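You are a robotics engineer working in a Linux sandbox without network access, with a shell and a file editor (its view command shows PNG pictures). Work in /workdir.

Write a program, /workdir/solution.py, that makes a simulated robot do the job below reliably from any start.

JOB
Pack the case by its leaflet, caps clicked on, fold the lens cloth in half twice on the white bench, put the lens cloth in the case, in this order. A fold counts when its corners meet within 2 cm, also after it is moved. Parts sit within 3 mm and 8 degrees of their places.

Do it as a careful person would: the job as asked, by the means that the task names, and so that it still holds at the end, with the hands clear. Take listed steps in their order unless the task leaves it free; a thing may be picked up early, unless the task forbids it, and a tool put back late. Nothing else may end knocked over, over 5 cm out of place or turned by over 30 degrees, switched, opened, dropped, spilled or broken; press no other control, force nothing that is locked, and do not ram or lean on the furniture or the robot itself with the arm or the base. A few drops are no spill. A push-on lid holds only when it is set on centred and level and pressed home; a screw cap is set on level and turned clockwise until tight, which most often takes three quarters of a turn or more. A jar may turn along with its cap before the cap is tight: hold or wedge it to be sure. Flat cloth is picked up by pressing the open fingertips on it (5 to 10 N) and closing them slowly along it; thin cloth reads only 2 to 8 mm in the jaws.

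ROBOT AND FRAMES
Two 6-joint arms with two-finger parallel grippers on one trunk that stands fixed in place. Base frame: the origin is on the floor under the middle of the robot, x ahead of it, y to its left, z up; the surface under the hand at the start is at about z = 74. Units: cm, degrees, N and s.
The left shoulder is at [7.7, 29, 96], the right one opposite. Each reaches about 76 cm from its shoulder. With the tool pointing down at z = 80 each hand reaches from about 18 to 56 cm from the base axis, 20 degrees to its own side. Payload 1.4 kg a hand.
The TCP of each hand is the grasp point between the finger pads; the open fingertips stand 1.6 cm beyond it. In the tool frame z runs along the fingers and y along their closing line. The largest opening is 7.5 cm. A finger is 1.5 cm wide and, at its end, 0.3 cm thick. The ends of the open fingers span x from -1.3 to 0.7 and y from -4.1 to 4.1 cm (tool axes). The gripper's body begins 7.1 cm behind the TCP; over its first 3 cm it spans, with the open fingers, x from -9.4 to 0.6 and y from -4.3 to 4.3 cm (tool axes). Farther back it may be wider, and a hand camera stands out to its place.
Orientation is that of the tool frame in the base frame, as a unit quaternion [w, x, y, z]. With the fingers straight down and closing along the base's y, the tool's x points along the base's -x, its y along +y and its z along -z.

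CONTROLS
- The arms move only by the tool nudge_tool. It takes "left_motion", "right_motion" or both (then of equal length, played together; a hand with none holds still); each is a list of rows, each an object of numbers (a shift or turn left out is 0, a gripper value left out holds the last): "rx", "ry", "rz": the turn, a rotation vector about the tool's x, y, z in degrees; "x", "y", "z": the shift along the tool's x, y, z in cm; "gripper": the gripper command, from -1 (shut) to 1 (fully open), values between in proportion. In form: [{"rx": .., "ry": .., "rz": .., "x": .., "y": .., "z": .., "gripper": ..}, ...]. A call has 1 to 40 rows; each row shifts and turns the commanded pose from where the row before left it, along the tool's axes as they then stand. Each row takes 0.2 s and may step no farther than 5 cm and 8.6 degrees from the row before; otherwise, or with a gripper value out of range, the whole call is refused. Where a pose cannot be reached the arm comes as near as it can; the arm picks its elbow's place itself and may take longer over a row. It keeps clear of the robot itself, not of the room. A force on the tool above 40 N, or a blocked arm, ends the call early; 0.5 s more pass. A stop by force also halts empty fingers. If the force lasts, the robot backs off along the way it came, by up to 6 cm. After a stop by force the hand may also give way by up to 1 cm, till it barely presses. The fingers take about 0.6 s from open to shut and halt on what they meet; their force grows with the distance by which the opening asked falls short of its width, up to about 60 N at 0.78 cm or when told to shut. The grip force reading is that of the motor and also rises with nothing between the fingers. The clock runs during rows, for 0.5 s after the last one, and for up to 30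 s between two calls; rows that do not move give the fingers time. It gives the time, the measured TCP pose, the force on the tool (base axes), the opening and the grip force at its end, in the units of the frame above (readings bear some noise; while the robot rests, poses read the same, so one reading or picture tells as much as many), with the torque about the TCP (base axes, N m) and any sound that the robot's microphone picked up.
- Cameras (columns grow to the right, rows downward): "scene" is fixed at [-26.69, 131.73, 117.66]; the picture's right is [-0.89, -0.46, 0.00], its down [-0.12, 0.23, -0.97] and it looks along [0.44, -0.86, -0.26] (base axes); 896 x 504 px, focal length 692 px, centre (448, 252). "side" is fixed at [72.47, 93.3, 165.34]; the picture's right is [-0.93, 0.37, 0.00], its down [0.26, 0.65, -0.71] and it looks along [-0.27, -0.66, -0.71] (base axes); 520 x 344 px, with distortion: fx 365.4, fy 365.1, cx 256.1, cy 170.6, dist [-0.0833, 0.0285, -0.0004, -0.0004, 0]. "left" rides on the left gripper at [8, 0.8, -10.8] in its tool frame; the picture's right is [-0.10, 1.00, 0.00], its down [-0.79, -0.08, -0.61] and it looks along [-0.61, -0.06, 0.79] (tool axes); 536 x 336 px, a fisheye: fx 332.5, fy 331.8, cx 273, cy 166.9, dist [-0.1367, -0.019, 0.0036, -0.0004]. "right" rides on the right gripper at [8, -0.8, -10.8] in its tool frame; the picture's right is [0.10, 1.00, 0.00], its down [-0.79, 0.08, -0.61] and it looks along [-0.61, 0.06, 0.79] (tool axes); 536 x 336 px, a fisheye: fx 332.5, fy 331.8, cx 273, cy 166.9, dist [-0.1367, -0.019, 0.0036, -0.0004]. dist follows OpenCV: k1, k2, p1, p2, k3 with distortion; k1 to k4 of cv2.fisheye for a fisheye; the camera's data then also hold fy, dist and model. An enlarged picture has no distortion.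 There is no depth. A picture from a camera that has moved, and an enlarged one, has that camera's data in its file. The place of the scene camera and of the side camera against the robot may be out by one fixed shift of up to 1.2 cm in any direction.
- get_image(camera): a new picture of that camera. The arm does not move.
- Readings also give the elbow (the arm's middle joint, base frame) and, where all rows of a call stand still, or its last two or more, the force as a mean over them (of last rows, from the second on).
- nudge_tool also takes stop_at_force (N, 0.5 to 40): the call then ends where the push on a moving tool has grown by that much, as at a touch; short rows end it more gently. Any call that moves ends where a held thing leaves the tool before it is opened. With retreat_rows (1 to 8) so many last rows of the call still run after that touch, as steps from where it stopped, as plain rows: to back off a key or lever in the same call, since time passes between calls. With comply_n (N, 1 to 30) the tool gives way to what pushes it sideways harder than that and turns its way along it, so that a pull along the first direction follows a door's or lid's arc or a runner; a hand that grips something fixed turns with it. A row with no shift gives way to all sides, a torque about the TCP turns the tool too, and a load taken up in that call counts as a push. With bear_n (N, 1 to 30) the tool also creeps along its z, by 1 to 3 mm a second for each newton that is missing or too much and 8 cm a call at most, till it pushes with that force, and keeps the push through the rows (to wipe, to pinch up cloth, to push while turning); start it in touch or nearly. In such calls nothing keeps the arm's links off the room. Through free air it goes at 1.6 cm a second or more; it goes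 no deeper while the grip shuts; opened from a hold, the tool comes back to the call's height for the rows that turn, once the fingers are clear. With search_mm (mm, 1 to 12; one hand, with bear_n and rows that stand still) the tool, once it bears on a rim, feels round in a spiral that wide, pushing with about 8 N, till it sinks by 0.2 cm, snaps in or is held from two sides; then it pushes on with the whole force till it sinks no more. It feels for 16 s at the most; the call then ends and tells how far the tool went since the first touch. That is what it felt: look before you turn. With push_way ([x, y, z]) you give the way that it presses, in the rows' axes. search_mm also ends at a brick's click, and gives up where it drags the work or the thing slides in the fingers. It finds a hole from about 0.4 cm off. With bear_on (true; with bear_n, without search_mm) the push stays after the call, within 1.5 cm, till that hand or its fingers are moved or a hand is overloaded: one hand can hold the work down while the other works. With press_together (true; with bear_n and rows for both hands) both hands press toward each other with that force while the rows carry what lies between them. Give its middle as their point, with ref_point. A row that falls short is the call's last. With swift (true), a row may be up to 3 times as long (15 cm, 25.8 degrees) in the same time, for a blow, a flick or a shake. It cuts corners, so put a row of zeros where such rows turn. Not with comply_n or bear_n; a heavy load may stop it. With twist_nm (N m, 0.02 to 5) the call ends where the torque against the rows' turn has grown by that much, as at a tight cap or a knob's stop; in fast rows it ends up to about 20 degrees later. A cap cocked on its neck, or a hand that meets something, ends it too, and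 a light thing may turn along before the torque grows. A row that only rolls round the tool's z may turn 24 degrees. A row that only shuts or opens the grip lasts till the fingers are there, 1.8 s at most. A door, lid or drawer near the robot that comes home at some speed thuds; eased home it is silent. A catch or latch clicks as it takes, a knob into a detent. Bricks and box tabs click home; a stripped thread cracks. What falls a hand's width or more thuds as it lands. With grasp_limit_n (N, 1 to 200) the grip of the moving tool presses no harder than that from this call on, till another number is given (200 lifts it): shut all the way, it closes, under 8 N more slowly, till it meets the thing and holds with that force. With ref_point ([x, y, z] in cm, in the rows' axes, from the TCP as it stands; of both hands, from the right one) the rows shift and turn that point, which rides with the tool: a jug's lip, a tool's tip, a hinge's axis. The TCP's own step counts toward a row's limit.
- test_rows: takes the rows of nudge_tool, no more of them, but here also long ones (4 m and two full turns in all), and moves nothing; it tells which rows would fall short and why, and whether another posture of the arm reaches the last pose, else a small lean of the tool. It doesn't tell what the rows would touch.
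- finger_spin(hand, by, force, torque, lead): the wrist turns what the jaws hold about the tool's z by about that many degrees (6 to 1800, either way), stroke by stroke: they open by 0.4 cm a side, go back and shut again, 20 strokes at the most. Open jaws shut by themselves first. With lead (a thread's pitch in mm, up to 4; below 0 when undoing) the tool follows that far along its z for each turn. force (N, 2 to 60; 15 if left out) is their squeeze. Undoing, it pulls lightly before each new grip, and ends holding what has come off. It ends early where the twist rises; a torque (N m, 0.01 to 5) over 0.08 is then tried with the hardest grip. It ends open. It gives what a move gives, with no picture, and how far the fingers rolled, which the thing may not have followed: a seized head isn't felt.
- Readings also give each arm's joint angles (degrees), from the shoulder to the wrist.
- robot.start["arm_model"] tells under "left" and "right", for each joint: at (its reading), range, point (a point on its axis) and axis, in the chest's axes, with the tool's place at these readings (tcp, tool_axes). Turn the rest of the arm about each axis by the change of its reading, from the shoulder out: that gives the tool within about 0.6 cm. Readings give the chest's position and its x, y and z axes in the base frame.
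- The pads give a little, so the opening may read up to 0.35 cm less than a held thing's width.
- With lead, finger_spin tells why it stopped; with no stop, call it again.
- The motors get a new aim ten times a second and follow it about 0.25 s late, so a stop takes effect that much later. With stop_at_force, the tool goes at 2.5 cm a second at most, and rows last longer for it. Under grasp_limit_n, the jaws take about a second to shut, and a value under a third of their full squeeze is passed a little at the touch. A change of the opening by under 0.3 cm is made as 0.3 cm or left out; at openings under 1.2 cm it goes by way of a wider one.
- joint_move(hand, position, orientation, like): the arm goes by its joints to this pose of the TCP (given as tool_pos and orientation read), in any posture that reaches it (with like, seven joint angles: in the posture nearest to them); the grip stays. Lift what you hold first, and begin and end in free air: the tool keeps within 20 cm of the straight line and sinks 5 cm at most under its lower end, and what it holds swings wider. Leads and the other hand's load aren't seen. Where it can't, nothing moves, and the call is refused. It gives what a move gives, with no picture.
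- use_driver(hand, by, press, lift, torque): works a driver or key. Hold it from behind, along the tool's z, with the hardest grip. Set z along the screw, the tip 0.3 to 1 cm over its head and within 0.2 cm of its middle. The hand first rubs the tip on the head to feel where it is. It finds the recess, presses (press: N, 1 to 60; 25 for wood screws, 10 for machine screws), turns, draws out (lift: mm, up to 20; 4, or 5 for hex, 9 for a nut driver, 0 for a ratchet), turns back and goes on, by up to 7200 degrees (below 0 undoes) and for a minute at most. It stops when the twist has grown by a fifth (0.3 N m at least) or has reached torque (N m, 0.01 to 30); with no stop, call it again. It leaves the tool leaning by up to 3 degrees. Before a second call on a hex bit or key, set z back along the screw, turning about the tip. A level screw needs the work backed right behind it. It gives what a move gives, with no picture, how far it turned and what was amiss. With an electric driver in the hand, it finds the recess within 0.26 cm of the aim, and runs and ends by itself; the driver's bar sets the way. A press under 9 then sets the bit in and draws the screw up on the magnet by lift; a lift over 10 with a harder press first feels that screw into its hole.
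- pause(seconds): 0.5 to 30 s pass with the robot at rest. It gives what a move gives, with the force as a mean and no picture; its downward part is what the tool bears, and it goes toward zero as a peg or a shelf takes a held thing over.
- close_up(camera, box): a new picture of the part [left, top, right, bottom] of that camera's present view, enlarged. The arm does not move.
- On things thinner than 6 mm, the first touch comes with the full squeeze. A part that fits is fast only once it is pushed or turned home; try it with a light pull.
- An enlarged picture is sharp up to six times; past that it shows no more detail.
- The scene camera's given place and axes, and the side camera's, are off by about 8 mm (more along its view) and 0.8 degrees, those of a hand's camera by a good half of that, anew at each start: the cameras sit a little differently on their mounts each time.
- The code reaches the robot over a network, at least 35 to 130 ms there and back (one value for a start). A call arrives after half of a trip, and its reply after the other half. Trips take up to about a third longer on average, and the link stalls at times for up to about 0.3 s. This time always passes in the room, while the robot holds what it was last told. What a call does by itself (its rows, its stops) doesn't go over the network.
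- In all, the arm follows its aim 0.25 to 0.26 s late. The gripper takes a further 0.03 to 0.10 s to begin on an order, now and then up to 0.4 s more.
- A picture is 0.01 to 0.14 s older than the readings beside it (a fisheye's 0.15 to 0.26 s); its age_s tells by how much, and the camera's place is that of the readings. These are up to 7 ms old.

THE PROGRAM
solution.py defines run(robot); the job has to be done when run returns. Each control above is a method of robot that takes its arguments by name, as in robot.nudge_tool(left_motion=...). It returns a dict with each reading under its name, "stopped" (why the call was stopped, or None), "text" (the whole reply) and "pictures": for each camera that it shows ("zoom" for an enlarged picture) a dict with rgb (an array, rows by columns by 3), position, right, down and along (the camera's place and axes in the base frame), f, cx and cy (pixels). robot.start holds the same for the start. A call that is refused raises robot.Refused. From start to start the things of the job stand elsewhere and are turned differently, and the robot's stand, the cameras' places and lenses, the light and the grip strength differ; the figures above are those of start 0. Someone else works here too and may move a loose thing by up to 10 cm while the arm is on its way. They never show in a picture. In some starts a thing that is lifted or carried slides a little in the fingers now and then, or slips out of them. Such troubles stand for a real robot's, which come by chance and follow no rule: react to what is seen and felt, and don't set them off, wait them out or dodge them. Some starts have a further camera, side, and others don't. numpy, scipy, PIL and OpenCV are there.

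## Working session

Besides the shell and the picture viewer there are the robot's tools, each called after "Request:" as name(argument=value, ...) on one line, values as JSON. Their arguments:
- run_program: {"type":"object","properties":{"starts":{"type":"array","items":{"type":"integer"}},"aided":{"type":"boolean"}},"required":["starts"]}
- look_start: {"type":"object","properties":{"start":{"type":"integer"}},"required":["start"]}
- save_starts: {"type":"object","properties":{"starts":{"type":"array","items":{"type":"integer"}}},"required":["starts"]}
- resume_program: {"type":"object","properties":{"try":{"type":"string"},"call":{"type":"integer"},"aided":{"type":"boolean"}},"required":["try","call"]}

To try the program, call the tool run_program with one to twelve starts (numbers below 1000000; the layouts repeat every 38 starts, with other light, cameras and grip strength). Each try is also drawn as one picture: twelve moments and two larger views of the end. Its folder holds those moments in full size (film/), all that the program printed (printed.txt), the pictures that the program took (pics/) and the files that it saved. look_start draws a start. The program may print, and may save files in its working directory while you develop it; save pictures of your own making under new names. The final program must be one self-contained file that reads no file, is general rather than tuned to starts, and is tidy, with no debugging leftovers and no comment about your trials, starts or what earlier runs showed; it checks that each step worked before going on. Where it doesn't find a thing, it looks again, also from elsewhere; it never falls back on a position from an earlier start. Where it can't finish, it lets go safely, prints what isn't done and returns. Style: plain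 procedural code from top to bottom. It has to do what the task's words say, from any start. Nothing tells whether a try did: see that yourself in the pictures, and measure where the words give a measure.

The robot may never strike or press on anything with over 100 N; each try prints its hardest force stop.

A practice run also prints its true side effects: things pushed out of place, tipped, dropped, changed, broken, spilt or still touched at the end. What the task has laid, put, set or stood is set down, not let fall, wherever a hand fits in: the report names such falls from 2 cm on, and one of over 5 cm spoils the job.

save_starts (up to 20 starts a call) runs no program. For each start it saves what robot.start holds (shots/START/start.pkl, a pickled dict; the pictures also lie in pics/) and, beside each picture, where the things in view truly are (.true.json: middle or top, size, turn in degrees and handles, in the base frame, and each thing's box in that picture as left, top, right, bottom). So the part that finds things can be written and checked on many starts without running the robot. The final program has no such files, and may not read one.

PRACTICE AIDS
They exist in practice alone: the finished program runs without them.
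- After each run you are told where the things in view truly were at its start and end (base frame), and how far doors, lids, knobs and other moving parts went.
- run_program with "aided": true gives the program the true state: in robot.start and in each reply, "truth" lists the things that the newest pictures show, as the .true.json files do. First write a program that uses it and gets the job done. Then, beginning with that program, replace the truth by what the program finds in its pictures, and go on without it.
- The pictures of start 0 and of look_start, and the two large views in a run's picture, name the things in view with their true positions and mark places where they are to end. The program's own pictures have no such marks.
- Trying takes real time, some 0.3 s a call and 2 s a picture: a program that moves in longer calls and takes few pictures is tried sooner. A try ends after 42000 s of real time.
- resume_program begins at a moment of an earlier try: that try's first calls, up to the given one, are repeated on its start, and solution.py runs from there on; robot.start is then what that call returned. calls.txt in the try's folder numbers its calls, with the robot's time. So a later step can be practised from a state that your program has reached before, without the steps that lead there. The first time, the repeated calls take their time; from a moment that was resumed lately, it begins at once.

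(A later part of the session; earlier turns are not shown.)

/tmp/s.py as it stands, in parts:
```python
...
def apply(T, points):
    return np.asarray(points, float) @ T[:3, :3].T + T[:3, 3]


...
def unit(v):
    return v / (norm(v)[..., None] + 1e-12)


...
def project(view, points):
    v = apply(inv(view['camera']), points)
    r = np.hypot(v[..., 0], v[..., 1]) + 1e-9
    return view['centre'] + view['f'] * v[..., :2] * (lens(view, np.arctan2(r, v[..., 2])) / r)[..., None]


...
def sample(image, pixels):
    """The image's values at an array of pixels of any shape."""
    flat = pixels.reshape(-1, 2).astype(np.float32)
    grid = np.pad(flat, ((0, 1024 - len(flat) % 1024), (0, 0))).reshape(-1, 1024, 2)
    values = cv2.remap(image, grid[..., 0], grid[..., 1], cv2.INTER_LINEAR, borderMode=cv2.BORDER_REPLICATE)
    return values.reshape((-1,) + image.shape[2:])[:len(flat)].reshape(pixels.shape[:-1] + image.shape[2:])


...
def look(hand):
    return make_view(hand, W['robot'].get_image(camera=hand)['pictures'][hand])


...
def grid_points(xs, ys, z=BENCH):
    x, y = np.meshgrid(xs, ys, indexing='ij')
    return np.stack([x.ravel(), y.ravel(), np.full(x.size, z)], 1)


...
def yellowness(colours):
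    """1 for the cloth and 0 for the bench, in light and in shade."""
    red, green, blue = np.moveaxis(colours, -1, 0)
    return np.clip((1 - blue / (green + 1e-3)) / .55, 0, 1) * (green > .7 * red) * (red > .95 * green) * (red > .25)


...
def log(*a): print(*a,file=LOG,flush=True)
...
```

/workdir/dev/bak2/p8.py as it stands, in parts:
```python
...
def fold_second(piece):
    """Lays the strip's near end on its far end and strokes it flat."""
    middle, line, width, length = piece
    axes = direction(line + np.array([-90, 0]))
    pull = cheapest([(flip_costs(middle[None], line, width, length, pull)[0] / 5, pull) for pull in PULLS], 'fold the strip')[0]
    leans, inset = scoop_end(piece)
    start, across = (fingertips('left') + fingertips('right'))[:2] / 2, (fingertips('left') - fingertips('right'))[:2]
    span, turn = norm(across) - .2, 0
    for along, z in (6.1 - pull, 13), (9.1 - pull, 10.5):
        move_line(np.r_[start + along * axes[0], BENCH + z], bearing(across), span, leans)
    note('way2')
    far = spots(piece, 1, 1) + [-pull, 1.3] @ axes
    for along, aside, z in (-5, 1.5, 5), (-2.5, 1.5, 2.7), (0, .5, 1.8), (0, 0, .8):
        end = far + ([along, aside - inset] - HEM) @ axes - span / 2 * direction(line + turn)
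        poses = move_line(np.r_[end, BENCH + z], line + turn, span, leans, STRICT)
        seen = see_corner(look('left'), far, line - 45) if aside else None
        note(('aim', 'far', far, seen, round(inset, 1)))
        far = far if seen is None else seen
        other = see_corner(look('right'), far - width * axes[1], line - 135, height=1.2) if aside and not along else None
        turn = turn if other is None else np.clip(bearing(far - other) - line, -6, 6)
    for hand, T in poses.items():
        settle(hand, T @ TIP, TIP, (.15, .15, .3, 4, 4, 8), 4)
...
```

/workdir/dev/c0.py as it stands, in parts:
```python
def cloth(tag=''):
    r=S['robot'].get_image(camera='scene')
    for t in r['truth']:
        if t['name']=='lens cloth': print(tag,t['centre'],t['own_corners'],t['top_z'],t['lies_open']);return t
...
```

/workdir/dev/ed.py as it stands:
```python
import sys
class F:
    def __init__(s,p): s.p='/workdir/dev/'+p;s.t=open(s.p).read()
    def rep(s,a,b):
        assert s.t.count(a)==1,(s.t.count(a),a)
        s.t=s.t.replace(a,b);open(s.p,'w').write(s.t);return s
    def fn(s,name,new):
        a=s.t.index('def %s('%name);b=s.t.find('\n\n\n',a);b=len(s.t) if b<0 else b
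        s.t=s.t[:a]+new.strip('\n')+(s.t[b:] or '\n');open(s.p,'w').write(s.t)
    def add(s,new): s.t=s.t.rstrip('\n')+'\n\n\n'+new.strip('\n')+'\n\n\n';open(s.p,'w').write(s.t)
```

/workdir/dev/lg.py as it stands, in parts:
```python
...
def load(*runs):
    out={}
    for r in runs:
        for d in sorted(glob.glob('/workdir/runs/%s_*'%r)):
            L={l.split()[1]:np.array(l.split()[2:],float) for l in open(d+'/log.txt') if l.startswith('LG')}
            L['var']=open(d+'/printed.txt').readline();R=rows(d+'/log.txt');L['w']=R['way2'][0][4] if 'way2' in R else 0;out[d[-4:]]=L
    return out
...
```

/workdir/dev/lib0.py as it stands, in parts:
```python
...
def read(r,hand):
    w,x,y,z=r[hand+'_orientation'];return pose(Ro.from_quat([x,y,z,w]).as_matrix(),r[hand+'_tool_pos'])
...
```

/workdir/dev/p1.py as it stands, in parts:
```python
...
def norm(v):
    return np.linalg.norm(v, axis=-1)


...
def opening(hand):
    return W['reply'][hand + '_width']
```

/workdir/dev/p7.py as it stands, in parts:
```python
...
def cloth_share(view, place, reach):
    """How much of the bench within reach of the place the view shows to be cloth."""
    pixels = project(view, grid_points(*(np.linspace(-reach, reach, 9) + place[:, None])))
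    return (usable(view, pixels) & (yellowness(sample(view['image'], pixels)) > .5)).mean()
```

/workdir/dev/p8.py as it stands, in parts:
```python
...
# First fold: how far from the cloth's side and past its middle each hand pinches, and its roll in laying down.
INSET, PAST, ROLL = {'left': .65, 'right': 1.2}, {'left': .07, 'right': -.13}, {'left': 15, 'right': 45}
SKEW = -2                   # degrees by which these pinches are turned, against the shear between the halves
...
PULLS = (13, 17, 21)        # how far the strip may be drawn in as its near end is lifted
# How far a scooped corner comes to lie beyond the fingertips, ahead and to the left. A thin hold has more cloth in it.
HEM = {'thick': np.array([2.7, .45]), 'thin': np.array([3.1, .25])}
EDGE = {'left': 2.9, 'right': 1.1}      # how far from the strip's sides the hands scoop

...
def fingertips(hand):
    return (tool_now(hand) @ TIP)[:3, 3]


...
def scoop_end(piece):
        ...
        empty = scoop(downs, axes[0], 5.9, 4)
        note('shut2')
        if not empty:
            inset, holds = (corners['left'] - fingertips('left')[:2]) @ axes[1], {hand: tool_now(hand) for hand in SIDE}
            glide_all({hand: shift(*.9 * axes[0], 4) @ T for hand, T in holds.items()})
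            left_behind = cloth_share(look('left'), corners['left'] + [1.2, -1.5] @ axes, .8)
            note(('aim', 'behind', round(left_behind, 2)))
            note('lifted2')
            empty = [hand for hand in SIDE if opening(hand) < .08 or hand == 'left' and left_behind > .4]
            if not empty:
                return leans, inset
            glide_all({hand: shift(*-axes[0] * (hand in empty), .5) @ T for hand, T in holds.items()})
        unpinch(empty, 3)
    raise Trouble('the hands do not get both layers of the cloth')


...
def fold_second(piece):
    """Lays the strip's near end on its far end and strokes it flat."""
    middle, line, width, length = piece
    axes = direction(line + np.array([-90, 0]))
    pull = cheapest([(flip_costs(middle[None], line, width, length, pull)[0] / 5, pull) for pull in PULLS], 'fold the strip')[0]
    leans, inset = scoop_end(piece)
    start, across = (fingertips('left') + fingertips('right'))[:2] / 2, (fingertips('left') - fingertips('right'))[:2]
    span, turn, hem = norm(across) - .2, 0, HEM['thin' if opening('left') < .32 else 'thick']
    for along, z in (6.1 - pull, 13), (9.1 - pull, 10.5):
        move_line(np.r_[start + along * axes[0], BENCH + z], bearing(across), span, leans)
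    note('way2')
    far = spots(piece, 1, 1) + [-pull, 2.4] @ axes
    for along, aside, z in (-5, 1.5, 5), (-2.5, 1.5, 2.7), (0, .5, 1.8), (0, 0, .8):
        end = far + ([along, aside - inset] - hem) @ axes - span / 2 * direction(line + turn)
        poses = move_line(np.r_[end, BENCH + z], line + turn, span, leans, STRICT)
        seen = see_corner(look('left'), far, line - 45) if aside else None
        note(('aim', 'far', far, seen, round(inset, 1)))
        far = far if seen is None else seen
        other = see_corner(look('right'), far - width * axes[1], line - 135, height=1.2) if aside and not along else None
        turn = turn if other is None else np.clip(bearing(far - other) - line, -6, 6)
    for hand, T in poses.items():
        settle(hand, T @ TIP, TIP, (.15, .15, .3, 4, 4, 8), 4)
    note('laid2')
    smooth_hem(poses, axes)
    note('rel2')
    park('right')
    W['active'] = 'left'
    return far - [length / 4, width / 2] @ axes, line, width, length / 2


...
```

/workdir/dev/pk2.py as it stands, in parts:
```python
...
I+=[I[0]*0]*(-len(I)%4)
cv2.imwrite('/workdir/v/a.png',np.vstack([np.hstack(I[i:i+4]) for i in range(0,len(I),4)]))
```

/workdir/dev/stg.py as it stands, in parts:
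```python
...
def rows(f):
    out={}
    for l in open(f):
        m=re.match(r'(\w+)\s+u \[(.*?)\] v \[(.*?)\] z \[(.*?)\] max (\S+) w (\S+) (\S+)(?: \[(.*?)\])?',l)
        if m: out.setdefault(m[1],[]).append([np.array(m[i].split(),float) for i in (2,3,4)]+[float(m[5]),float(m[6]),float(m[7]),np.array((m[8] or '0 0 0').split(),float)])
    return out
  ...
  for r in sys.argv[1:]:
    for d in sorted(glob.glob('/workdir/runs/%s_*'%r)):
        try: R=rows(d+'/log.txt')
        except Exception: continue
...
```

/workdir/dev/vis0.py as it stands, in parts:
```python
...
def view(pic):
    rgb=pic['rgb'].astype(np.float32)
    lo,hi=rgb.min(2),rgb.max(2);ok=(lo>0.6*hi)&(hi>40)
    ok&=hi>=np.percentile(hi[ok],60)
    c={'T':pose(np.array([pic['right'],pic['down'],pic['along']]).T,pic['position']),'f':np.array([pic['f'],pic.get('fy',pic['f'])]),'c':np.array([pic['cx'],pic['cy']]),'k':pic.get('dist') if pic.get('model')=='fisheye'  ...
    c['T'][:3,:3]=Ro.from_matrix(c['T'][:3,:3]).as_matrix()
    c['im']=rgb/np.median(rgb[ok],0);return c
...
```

```bash
cd /workdir/dev; cat p7.py | sed -n 1,117p | grep -A14 "^def cloth_share"; cat > lf.py <<'E'
from stg import *
import pickle,cv2
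I=[]
for s in sys.argv[1:]:
    d='/workdir/runs/'+s.replace(':','_start');T=open(d+'/log.txt').read();n=int(re.search(r'^lifted2 .* (\d+)$',T,re.M)[1])
    V=pickle.load(open(d+'/d.pkl','rb'))[0];v=[v for v in V if v['n']<n][-1];im=cv2.imdecode(v['image'],1)[...,::-1].copy()
    im=cv2.resize(im,(402,252),interpolation=cv2.INTER_AREA);cv2.putText(im,s,(2,14),0,.5,(0,0,255),1);I.append(im)
I+=[I[0]*0]*(-len(I)%4)
cv2.imwrite('/workdir/v/a.png',np.vstack([np.hstack(I[i:i+4]) for i in range(0,len(I),4)]))
E
python3 lf.py 118:4279 117:4252 100:2215 104:2671 104:2778 104:2785 107:2937 110:3420 118:4271 118:4275 118:4285 118:4268
```

```text
def cloth_share(view, place, reach):
    """How much of the bench within reach of the place the view shows to be cloth."""
    pixels = project(view, grid_points(*(np.linspace(-reach, reach, 9) + place[:, None])))
    return (usable(view, pixels) & (yellowness(sample(view['image'], pixels)) > .5)).mean()
```

View /workdir/v/a.png

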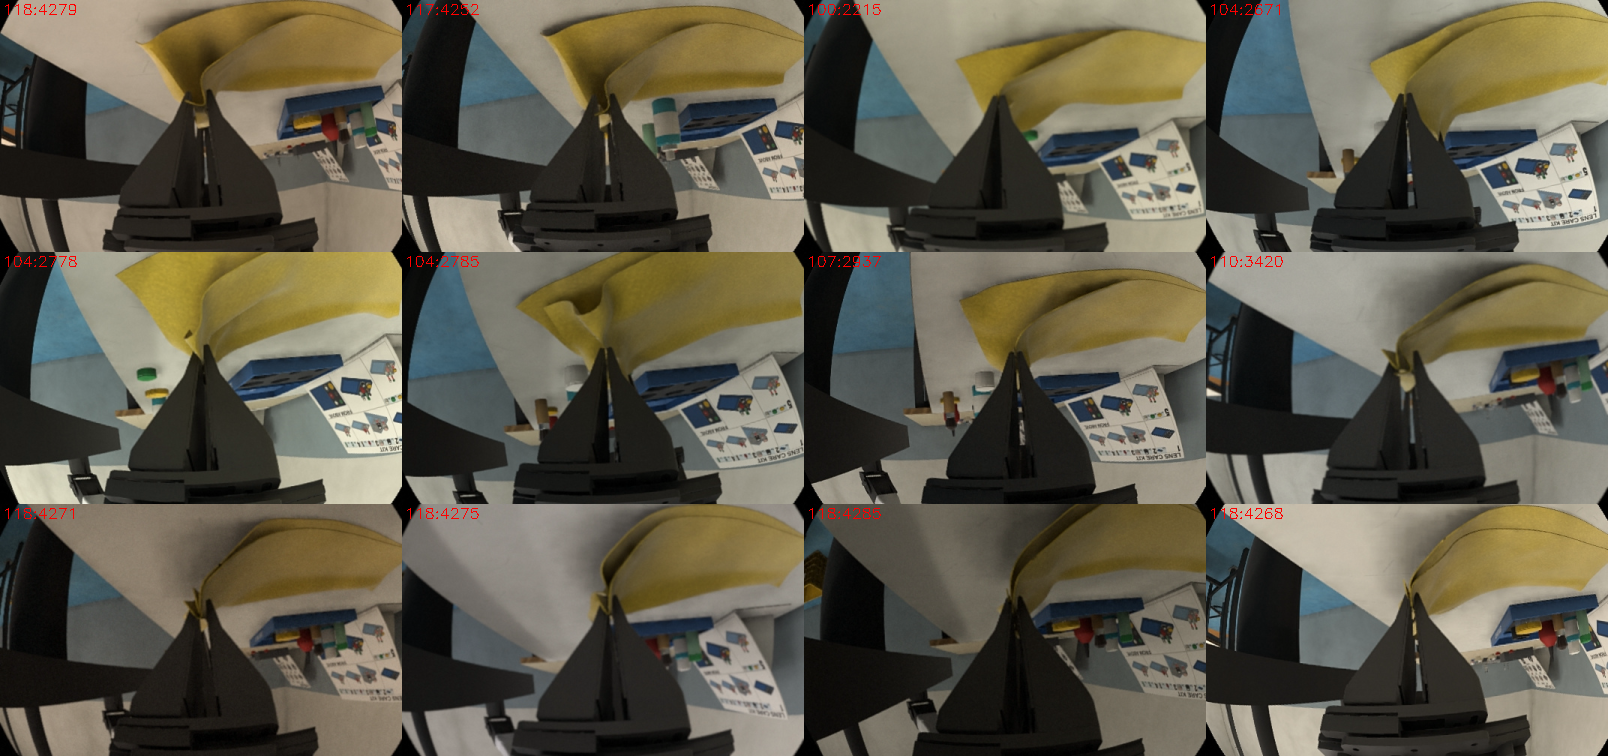

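```bash
cd /workdir/dev; grep -A16 "^def usable" p2.py; grep -A8 "^def grid_points" p*.py | head -12; grep -A8 "^def yellowness" p7.py; grep -n "cloth_share" p[1-9].py; cat > lb.py <<'E'
from stg import *
import pickle
for p in '1234567': exec(open('p%s.py'%p).read())
out=[]
for d in sorted(glob.glob('/workdir/runs/1[01][0-9]_*')):
    try: T=open(d+'/log.txt').read();R=rows(d+'/log.txt');R['lifted2'];V=pickle.load(open(d+'/d.pkl','rb'))[0]
    except Exception: continue
    for r,n in zip(R['lifted2'],re.findall(r'^lifted2 .* (\d+)$',T,re.M)):
        v=dict([v for v in V if v['n']<int(n)][-1]);v['image']=cv2.imdecode(v['image'],1).astype(np.float32)/v['white']
        Tl=v['tool'];tip=apply(Tl,[.7,0,1.6]);a=unit(Tl[:2,1]);l=np.array([-a[1],a[0]]);sh=[]
        for du,dv,dz,re_ in((-1.8,1,-2.5,.6),(-1.8,.5,-2.5,.6),(-1.8,0,-2.5,.6),(-1.5,.5,-3,.6),(-1.5,0,-3.5,.6),(-2,-1,-4,.8)):
            P=grid_points(*(np.linspace(-re_,re_,9)+(tip[:2]+du*a+dv*l)[:,None]));P[:,2]=tip[2]+dz
            sh.append((yellowness(sample(v['image'].astype(np.float32),project(v,P)))>.5).mean())
        out.append((d[14:17]+':'+d[-4:],r[2][2],r[4],np.round(sh,2)))
print(len(out))
for o in out:
    if o[1]<2.6 or o[3].max()>.05: print(*o)
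E
python3 lb.py
```

```text
p4.py:def grid_points(xs, ys, z=BENCH):
p4.py-    x, y = np.meshgrid(xs, ys, indexing='ij')
p4.py-    return np.stack([x.ravel(), y.ravel(), np.full(x.size, z)], 1)
p4.py-
p4.py-
p4.py-def search_case(view):
p4.py-    """The place and turn at which the bay, the foam and the bench around them match best."""
p4.py-    bay = grid_points(np.linspace(-8, 8, 4), np.linspace(-14, 1, 4), CASE_FLOOR)
p4.py-    foam = grid_points([-8.7, -3.1, 3.1, 8.5], [4.3, 9.6, 15], FOAM_TOP)
def yellowness(colours):
    """1 for the cloth and 0 for the bench, in light and in shade."""
    red, green, blue = np.moveaxis(colours, -1, 0)
    return np.clip((1 - blue / (green + 1e-3)) / .55, 0, 1) * (green > .7 * red) * (red > .95 * green) * (red > .25)


def find_front(views):
    """The x at which the bench begins."""
    image, seen = top_view(views, BENCH)
p7.py:112:def cloth_share(view, place, reach):
p8.py:399:            left_behind = cloth_share(look('left'), corners['left'] + [1.2, -1.5] @ axes, .8)
150
100:2215 0.1 0.14 [0.36 0.75 1.   0.3  0.15 0.35]
102:2443 0.1 0.18 [0.88 1.   1.   0.91 0.86 0.83]
104:2671 0.1 0.18 [0.   0.07 0.33 0.   0.   0.  ]
104:2740 0.1 0.15 [0.54 0.44 0.3  0.95 1.   0.81]
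104:2778 0.1 0.15 [1. 1. 1. 1. 1. 1.]
104:2785 0.5 0.15 [1. 1. 1. 1. 1. 1.]
107:2937 0.7 0.13 [1. 1. 1. 1. 1. 1.]
108:3070 1.4 0.17 [1.   1.   1.   1.   0.95 0.9 ]
117:4252 0.1 0.82 [1. 1. 1. 1. 1. 1.]
118:4279 1.0 0.88 [1. 1. 1. 1. 1. 1.]
```

```bash
cd /workdir/dev; python3 - <<'E'
from ed import *
F('p7.py').fn('cloth_share','''def cloth_share(view, point, reach):
    """How much of a level patch around the point the view shows to be cloth."""
    patch = grid_points(*(np.linspace(-reach, reach, 9) + point[:2, None]), point[2])
    return (yellowness(sample(view['image'], project(view, patch))) > .5).mean()
''')
f=F('p8.py')
f.rep("cloth_share(look('left'), corners['left'] + [1.2, -1.5] @ axes, .8)","cloth_share(look('left'), fingertips('left') - [*1.8 * axes[0], 2.5], .6)")
f.rep("left_behind > .4","left_behind > .15")
f.rep("{'left': .07, 'right': -.13}","{'left': .45, 'right': -.13}")
f.rep("""# How far a scooped corner comes to lie beyond the fingertips, ahead and to the left. A thin hold has more cloth in it.
HEM = {'thick': np.array([2.7, .45]), 'thin': np.array([3.1, .25])}
""","""HEM = np.array([3, .33])    # how far a scooped corner comes to lie beyond the fingertips, ahead and to the left
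""")
f.rep("span, turn, hem = norm(across) - .2, 0, HEM['thin' if opening('left') < .32 else 'thick']","span, turn = norm(across) - .2, 0")
f.rep("- inset] - hem)","- inset] - HEM)")
E
tail -5 p7.py | cat -A | cut -c1-60; cat p7.py | sed -n 1,110p
```

```text
    """How much of a level patch around the point the view s
    patch = grid_points(*(np.linspace(-reach, reach, 9) + po
    return (yellowness(sample(view['image'], project(view, p
$
$
# ---------------------------------------------------------------- seeing the cloth

CELL = .25
MAP_X, MAP_Y = np.arange(10, 95, CELL), np.arange(-55, 75, CELL)


def top_view(views, z=BENCH + .15):
    """The bench seen from above, put together from the views, and where any of them shows it."""
    places = grid_points(MAP_X, MAP_Y, z)
    total, sight = np.zeros((len(places), 3)), np.zeros(len(places))
    for view in views:
        pixels, eye = project(view, places), view['camera'][:3, 3] - places
        weight = usable(view, pixels) * (30 * eye[:, 2] / norm(eye) ** 2) ** 6
        total += sample(view['image'], pixels) * weight[:, None]
        sight += weight
    return (total / (sight[:, None] + 1e-12)).reshape(len(MAP_X), len(MAP_Y), 3), sight.reshape(len(MAP_X), -1) > .003


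def yellowness(colours):
    """1 for the cloth and 0 for the bench, in light and in shade."""
    red, green, blue = np.moveaxis(colours, -1, 0)
    return np.clip((1 - blue / (green + 1e-3)) / .55, 0, 1) * (green > .7 * red) * (red > .95 * green) * (red > .25)


def find_front(views):
    """The x at which the bench begins."""
    image, seen = top_view(views, BENCH)
    pale = (image.min(2) > .55) & (image.min(2) > .8 * image.max(2)) | (yellowness(image) > .5)
    span = abs(MAP_Y - W['scene']['case'][1, 3] - 10) < 40
    off = ((seen & ~pale)[:, span].sum(1) >= .7 * seen[:, span].sum(1))
    nearest = min(T[0, 3] for T in W['scene'].values())
    return MAP_X[off & (MAP_X < nearest)].max(initial=17) + 1


def cloth_outline(views):
    """Points around the largest yellow patch, and those of them beyond which nothing is seen."""
    image, seen = top_view(views)
    yellow = (seen & (yellowness(image) > .5)).astype(np.uint8)
    contours = cv2.findContours(cv2.morphologyEx(yellow, cv2.MORPH_OPEN, np.ones((3, 3))), cv2.RETR_EXTERNAL,
                                cv2.CHAIN_APPROX_NONE)[0]
    contour = max(contours, key=cv2.contourArea, default=None)
    if contour is None or cv2.contourArea(contour) * CELL ** 2 < 35:
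        return np.zeros((0, 2)), np.zeros((0, 2))
    columns, rows = contour[:, 0].T
    outline = np.c_[MAP_X[rows], MAP_Y[columns]]
    return outline, outline[cv2.erode(seen.astype(np.uint8), np.ones((5, 5)))[rows, columns] == 0]


def rectangle(outline, line=90):
    """The smallest rectangle around the points: middle, the axis nearest to the line, width along it, and length."""
    (x, y), sizes, angle = cv2.minAreaRect(outline.astype(np.float32))
    k = round((line - angle) / 90)
    return np.array([x, y]), angle + 90 * k, sizes[k % 2] - .5, sizes[1 - k % 2] - .5


def spots(piece, ahead, across):
    """Points of a rectangle, by shares of its half length and half width."""
    middle, line, width, length = piece
    return (middle + np.multiply.outer(ahead, direction(line - 90)) * length / 2
            + np.multiply.outer(across, direction(line)) * width / 2)


def see_cloth(hand, piece):
    """Looks at the cloth, which is thought to be this rectangle, till all of its outline is seen."""
    views, need = [], np.ones(8)
    targets = spots(piece, [-1, -1, -1, 0, 1, 1, 1, 0], [-1, 0, 1, 1, 1, 0, -1, -1])
    for attempt in range(8):
        hand, T, worth = best_view([hand] if attempt < 4 else SIDE, np.c_[targets, np.full(len(need), BENCH)], need)
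        use(hand)
        travel(hand, T, FULL_OPEN)
        views.append(look(hand))
        outline, unsure = cloth_outline(views)
        if len(unsure) < .01 * len(outline):
            return outline
        need = need * (1 - .8 * worth)
        if len(unsure):
            unsure = unsure[::1 + len(unsure) // 8]
            targets = np.vstack([targets, unsure + 3 * unit(unsure - outline.mean(0))])
            need = np.r_[need / 3, np.ones(len(unsure))]
    raise Trouble('the cloth is not in plain sight')


def see_edge(view, start, along, inward):
    """How far inward of the stretch from start to start + along the view shows an edge of the cloth, or None."""
    across = np.arange(-3, 3.01, .05)
    places = start + np.linspace(0, 1, 15)[:, None, None] * along + across[:, None] * inward
    pixels = project(view, np.dstack([places, np.full(places.shape[:2], BENCH + .15)]))
    yellow, seen = yellowness(sample(view['image'], pixels)), usable(view, pixels)
    steps = np.where(seen[:, 12:] & seen[:, :-12], yellow[:, 12:] - yellow[:, :-12], 0)
    found = [np.average(across[6:-6], weights=np.maximum(s - .7 * s.max(), 0)) for s in steps if s.max() > .5]
    return np.median(found) if len(found) > 3 else None


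def see_corner(view, place, course, leg=1.5, height=.15):
    """The corner of the cloth that lies near the place and points along the course, or None if it is hidden.

    It is the corner of the right angle that just holds the cloth's tip, over legs of the given length.
    """
    steps = np.arange(-3 - leg, 4, .05)
    places = place + steps[:, None, None] * direction(course - 45) + steps[:, None] * direction(course + 45)
    pixels = project(view, np.dstack([places, np.full(places.shape[:2], BENCH + height)]))
    seen = usable(view, pixels)
    yellow = ((yellowness(sample(view['image'], pixels)) > .5) & seen).astype(np.uint8)
    cells = np.argwhere(cv2.morphologyEx(yellow, cv2.MORPH_OPEN, np.ones((5, 5))))
    if not len(cells):
        return None
    i, j = cells[cells.sum(1) > cells.sum(1).max() - leg / .05].max(0)
    plain = 10 < min(i, j) and max(i, j) < len(steps) - 6 and seen[norm(places - places[i, j]) < .7].all()
    return places[i, j] if plain else None
```

```bash
cd /workdir/dev; grep -h -A22 "^def floor_map" p[345].py; grep -h -A22 "^def settle" p3.py; grep -h -A14 "^def press" p3.py p6.py;  grep -h -A8 "^def glide" p3.py; grep -n "^CASE" p*.py | head -4
```

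```text
def floor_map(margin, skip=()):
    return floor_under(grid_points(*[np.arange(-100, 100, .4)] * 2), margin, skip).reshape(500, 500)


def on_map(heights, points):
    return heights[tuple(np.clip(points[..., i] * 2.5 + 250.5, 0, 499).astype(int) for i in (0, 1))]


def crowding(clouds, skip=()):
    """For each cloud of points a cost that grows as it nears things; about 1 where it all but touches one."""
    cost = np.exp((BENCH - clouds[..., 2].min(-1)) / .3)
    for distance, top in obstacles(clouds, skip):
        cost += np.exp(np.minimum(-np.maximum(distance, clouds[..., 2] - top).min(-1) / .3, 9))
    return cost


def placed_points(poses, points):
    return np.einsum('nij,kj->nki', poses[:, :3, :3], points) + poses[:, None, :3, 3]


def heading(T):
    """Yaw and pitch of a tool pose."""
    yaw = np.degrees(np.arctan2(-T[0, 1], T[1, 1]))
def settle(hand, goal, grip=np.eye(4), within=(.1, .1, .2, 1.5, 1.5, 3), tries=8):
    """Brings the frame grip to the goal although the joints stick and slip, by moving few of them at a time."""
    extra = np.zeros(6)
    for _ in range(tries):
        miss = miss_of(hand, goal, grip) / within
        if max(norm(miss[:2]), *abs(miss[2:])) < 1:
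            return True
        q = read_joints(hand)
        now = tool_now(hand)
        J = jacobian(hand, joints_for(hand, now), shift(*(now @ grip)[:3, 3])) / np.array(within)[:, None]
        options = []
        for subset in range(1, 64):
            moving = np.array([subset >> i & 1 for i in range(6)], bool)
            K = J * moving
            step = np.linalg.solve(K.T @ K + .05 * np.eye(6), K.T @ miss)
            step = np.sign(step) * np.maximum(abs(step), np.minimum(SLACK, .3))
            options.append((((miss - K @ step) ** 2).sum() + ((K * np.minimum(SLACK, .3) / 2) ** 2).sum(), step))
        step = min(options, key=lambda option: option[0])[1]
        if not send({hand: [q + step + W['sag'][hand] + np.sign(step) * (SLACK + extra)]}):
            return False
        learn_sag(hand, q)
        stuck = (step != 0) & ((read_joints(hand) - q) * np.sign(step) < .12)
        extra = np.where(stuck, np.minimum(extra + .1, .6), 0)
def press(hand, grip, force):
    """Pushes the frame grip straight down with the force."""
    start, end = joints_for(hand, W['command'][hand]), read_joints(hand) + leads(hand, grip, np.array([0, 0, -force]))
    return send({hand: [start + (end - start) * k for k in (.34, .67, 1, 1)]})


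def rub(hand, T, force, sideways):
    """Presses the held part down at the pose and pushes it round in all directions, so that it finds its way in."""
    k = np.arange(14)
    round_about = sideways * np.interp(k, [0, 2, 11, 13], [0, 1, 1, 0])[:, None] * direction(45 * k + 180) * [1, 1.4]
    forces = np.c_[(round_about + [.08 * force, 0]) @ T[:2, :2].T, -force * np.interp(k, [0, 2, 11, 13], [.3, 1, 1, .7])]
    return send({hand: motor_angles(hand, T @ inv(W['grip'])) + leads(hand, W['grip'], forces)})


def lower(hand, goal, entry, lean):
def glide(hand, T, step=3.0, width=None):
    return follow({hand: path_to(tool_now(hand), T, step, 2.5 * step)}, width)


def set_fingers(hand, widths):
    """Runs the fingers through the widths while the arm's command stays."""
    return send({hand: [joints_for(hand, W['command'][hand])] * len(widths)}, widths)


p1.py:47:CASE_HALF, CASE_RIM, DIVIDER, FOAM_TOP, CASE_FLOOR = np.array([9.7, 16.1]), 2.22, 2.42, 1.76, .42
```

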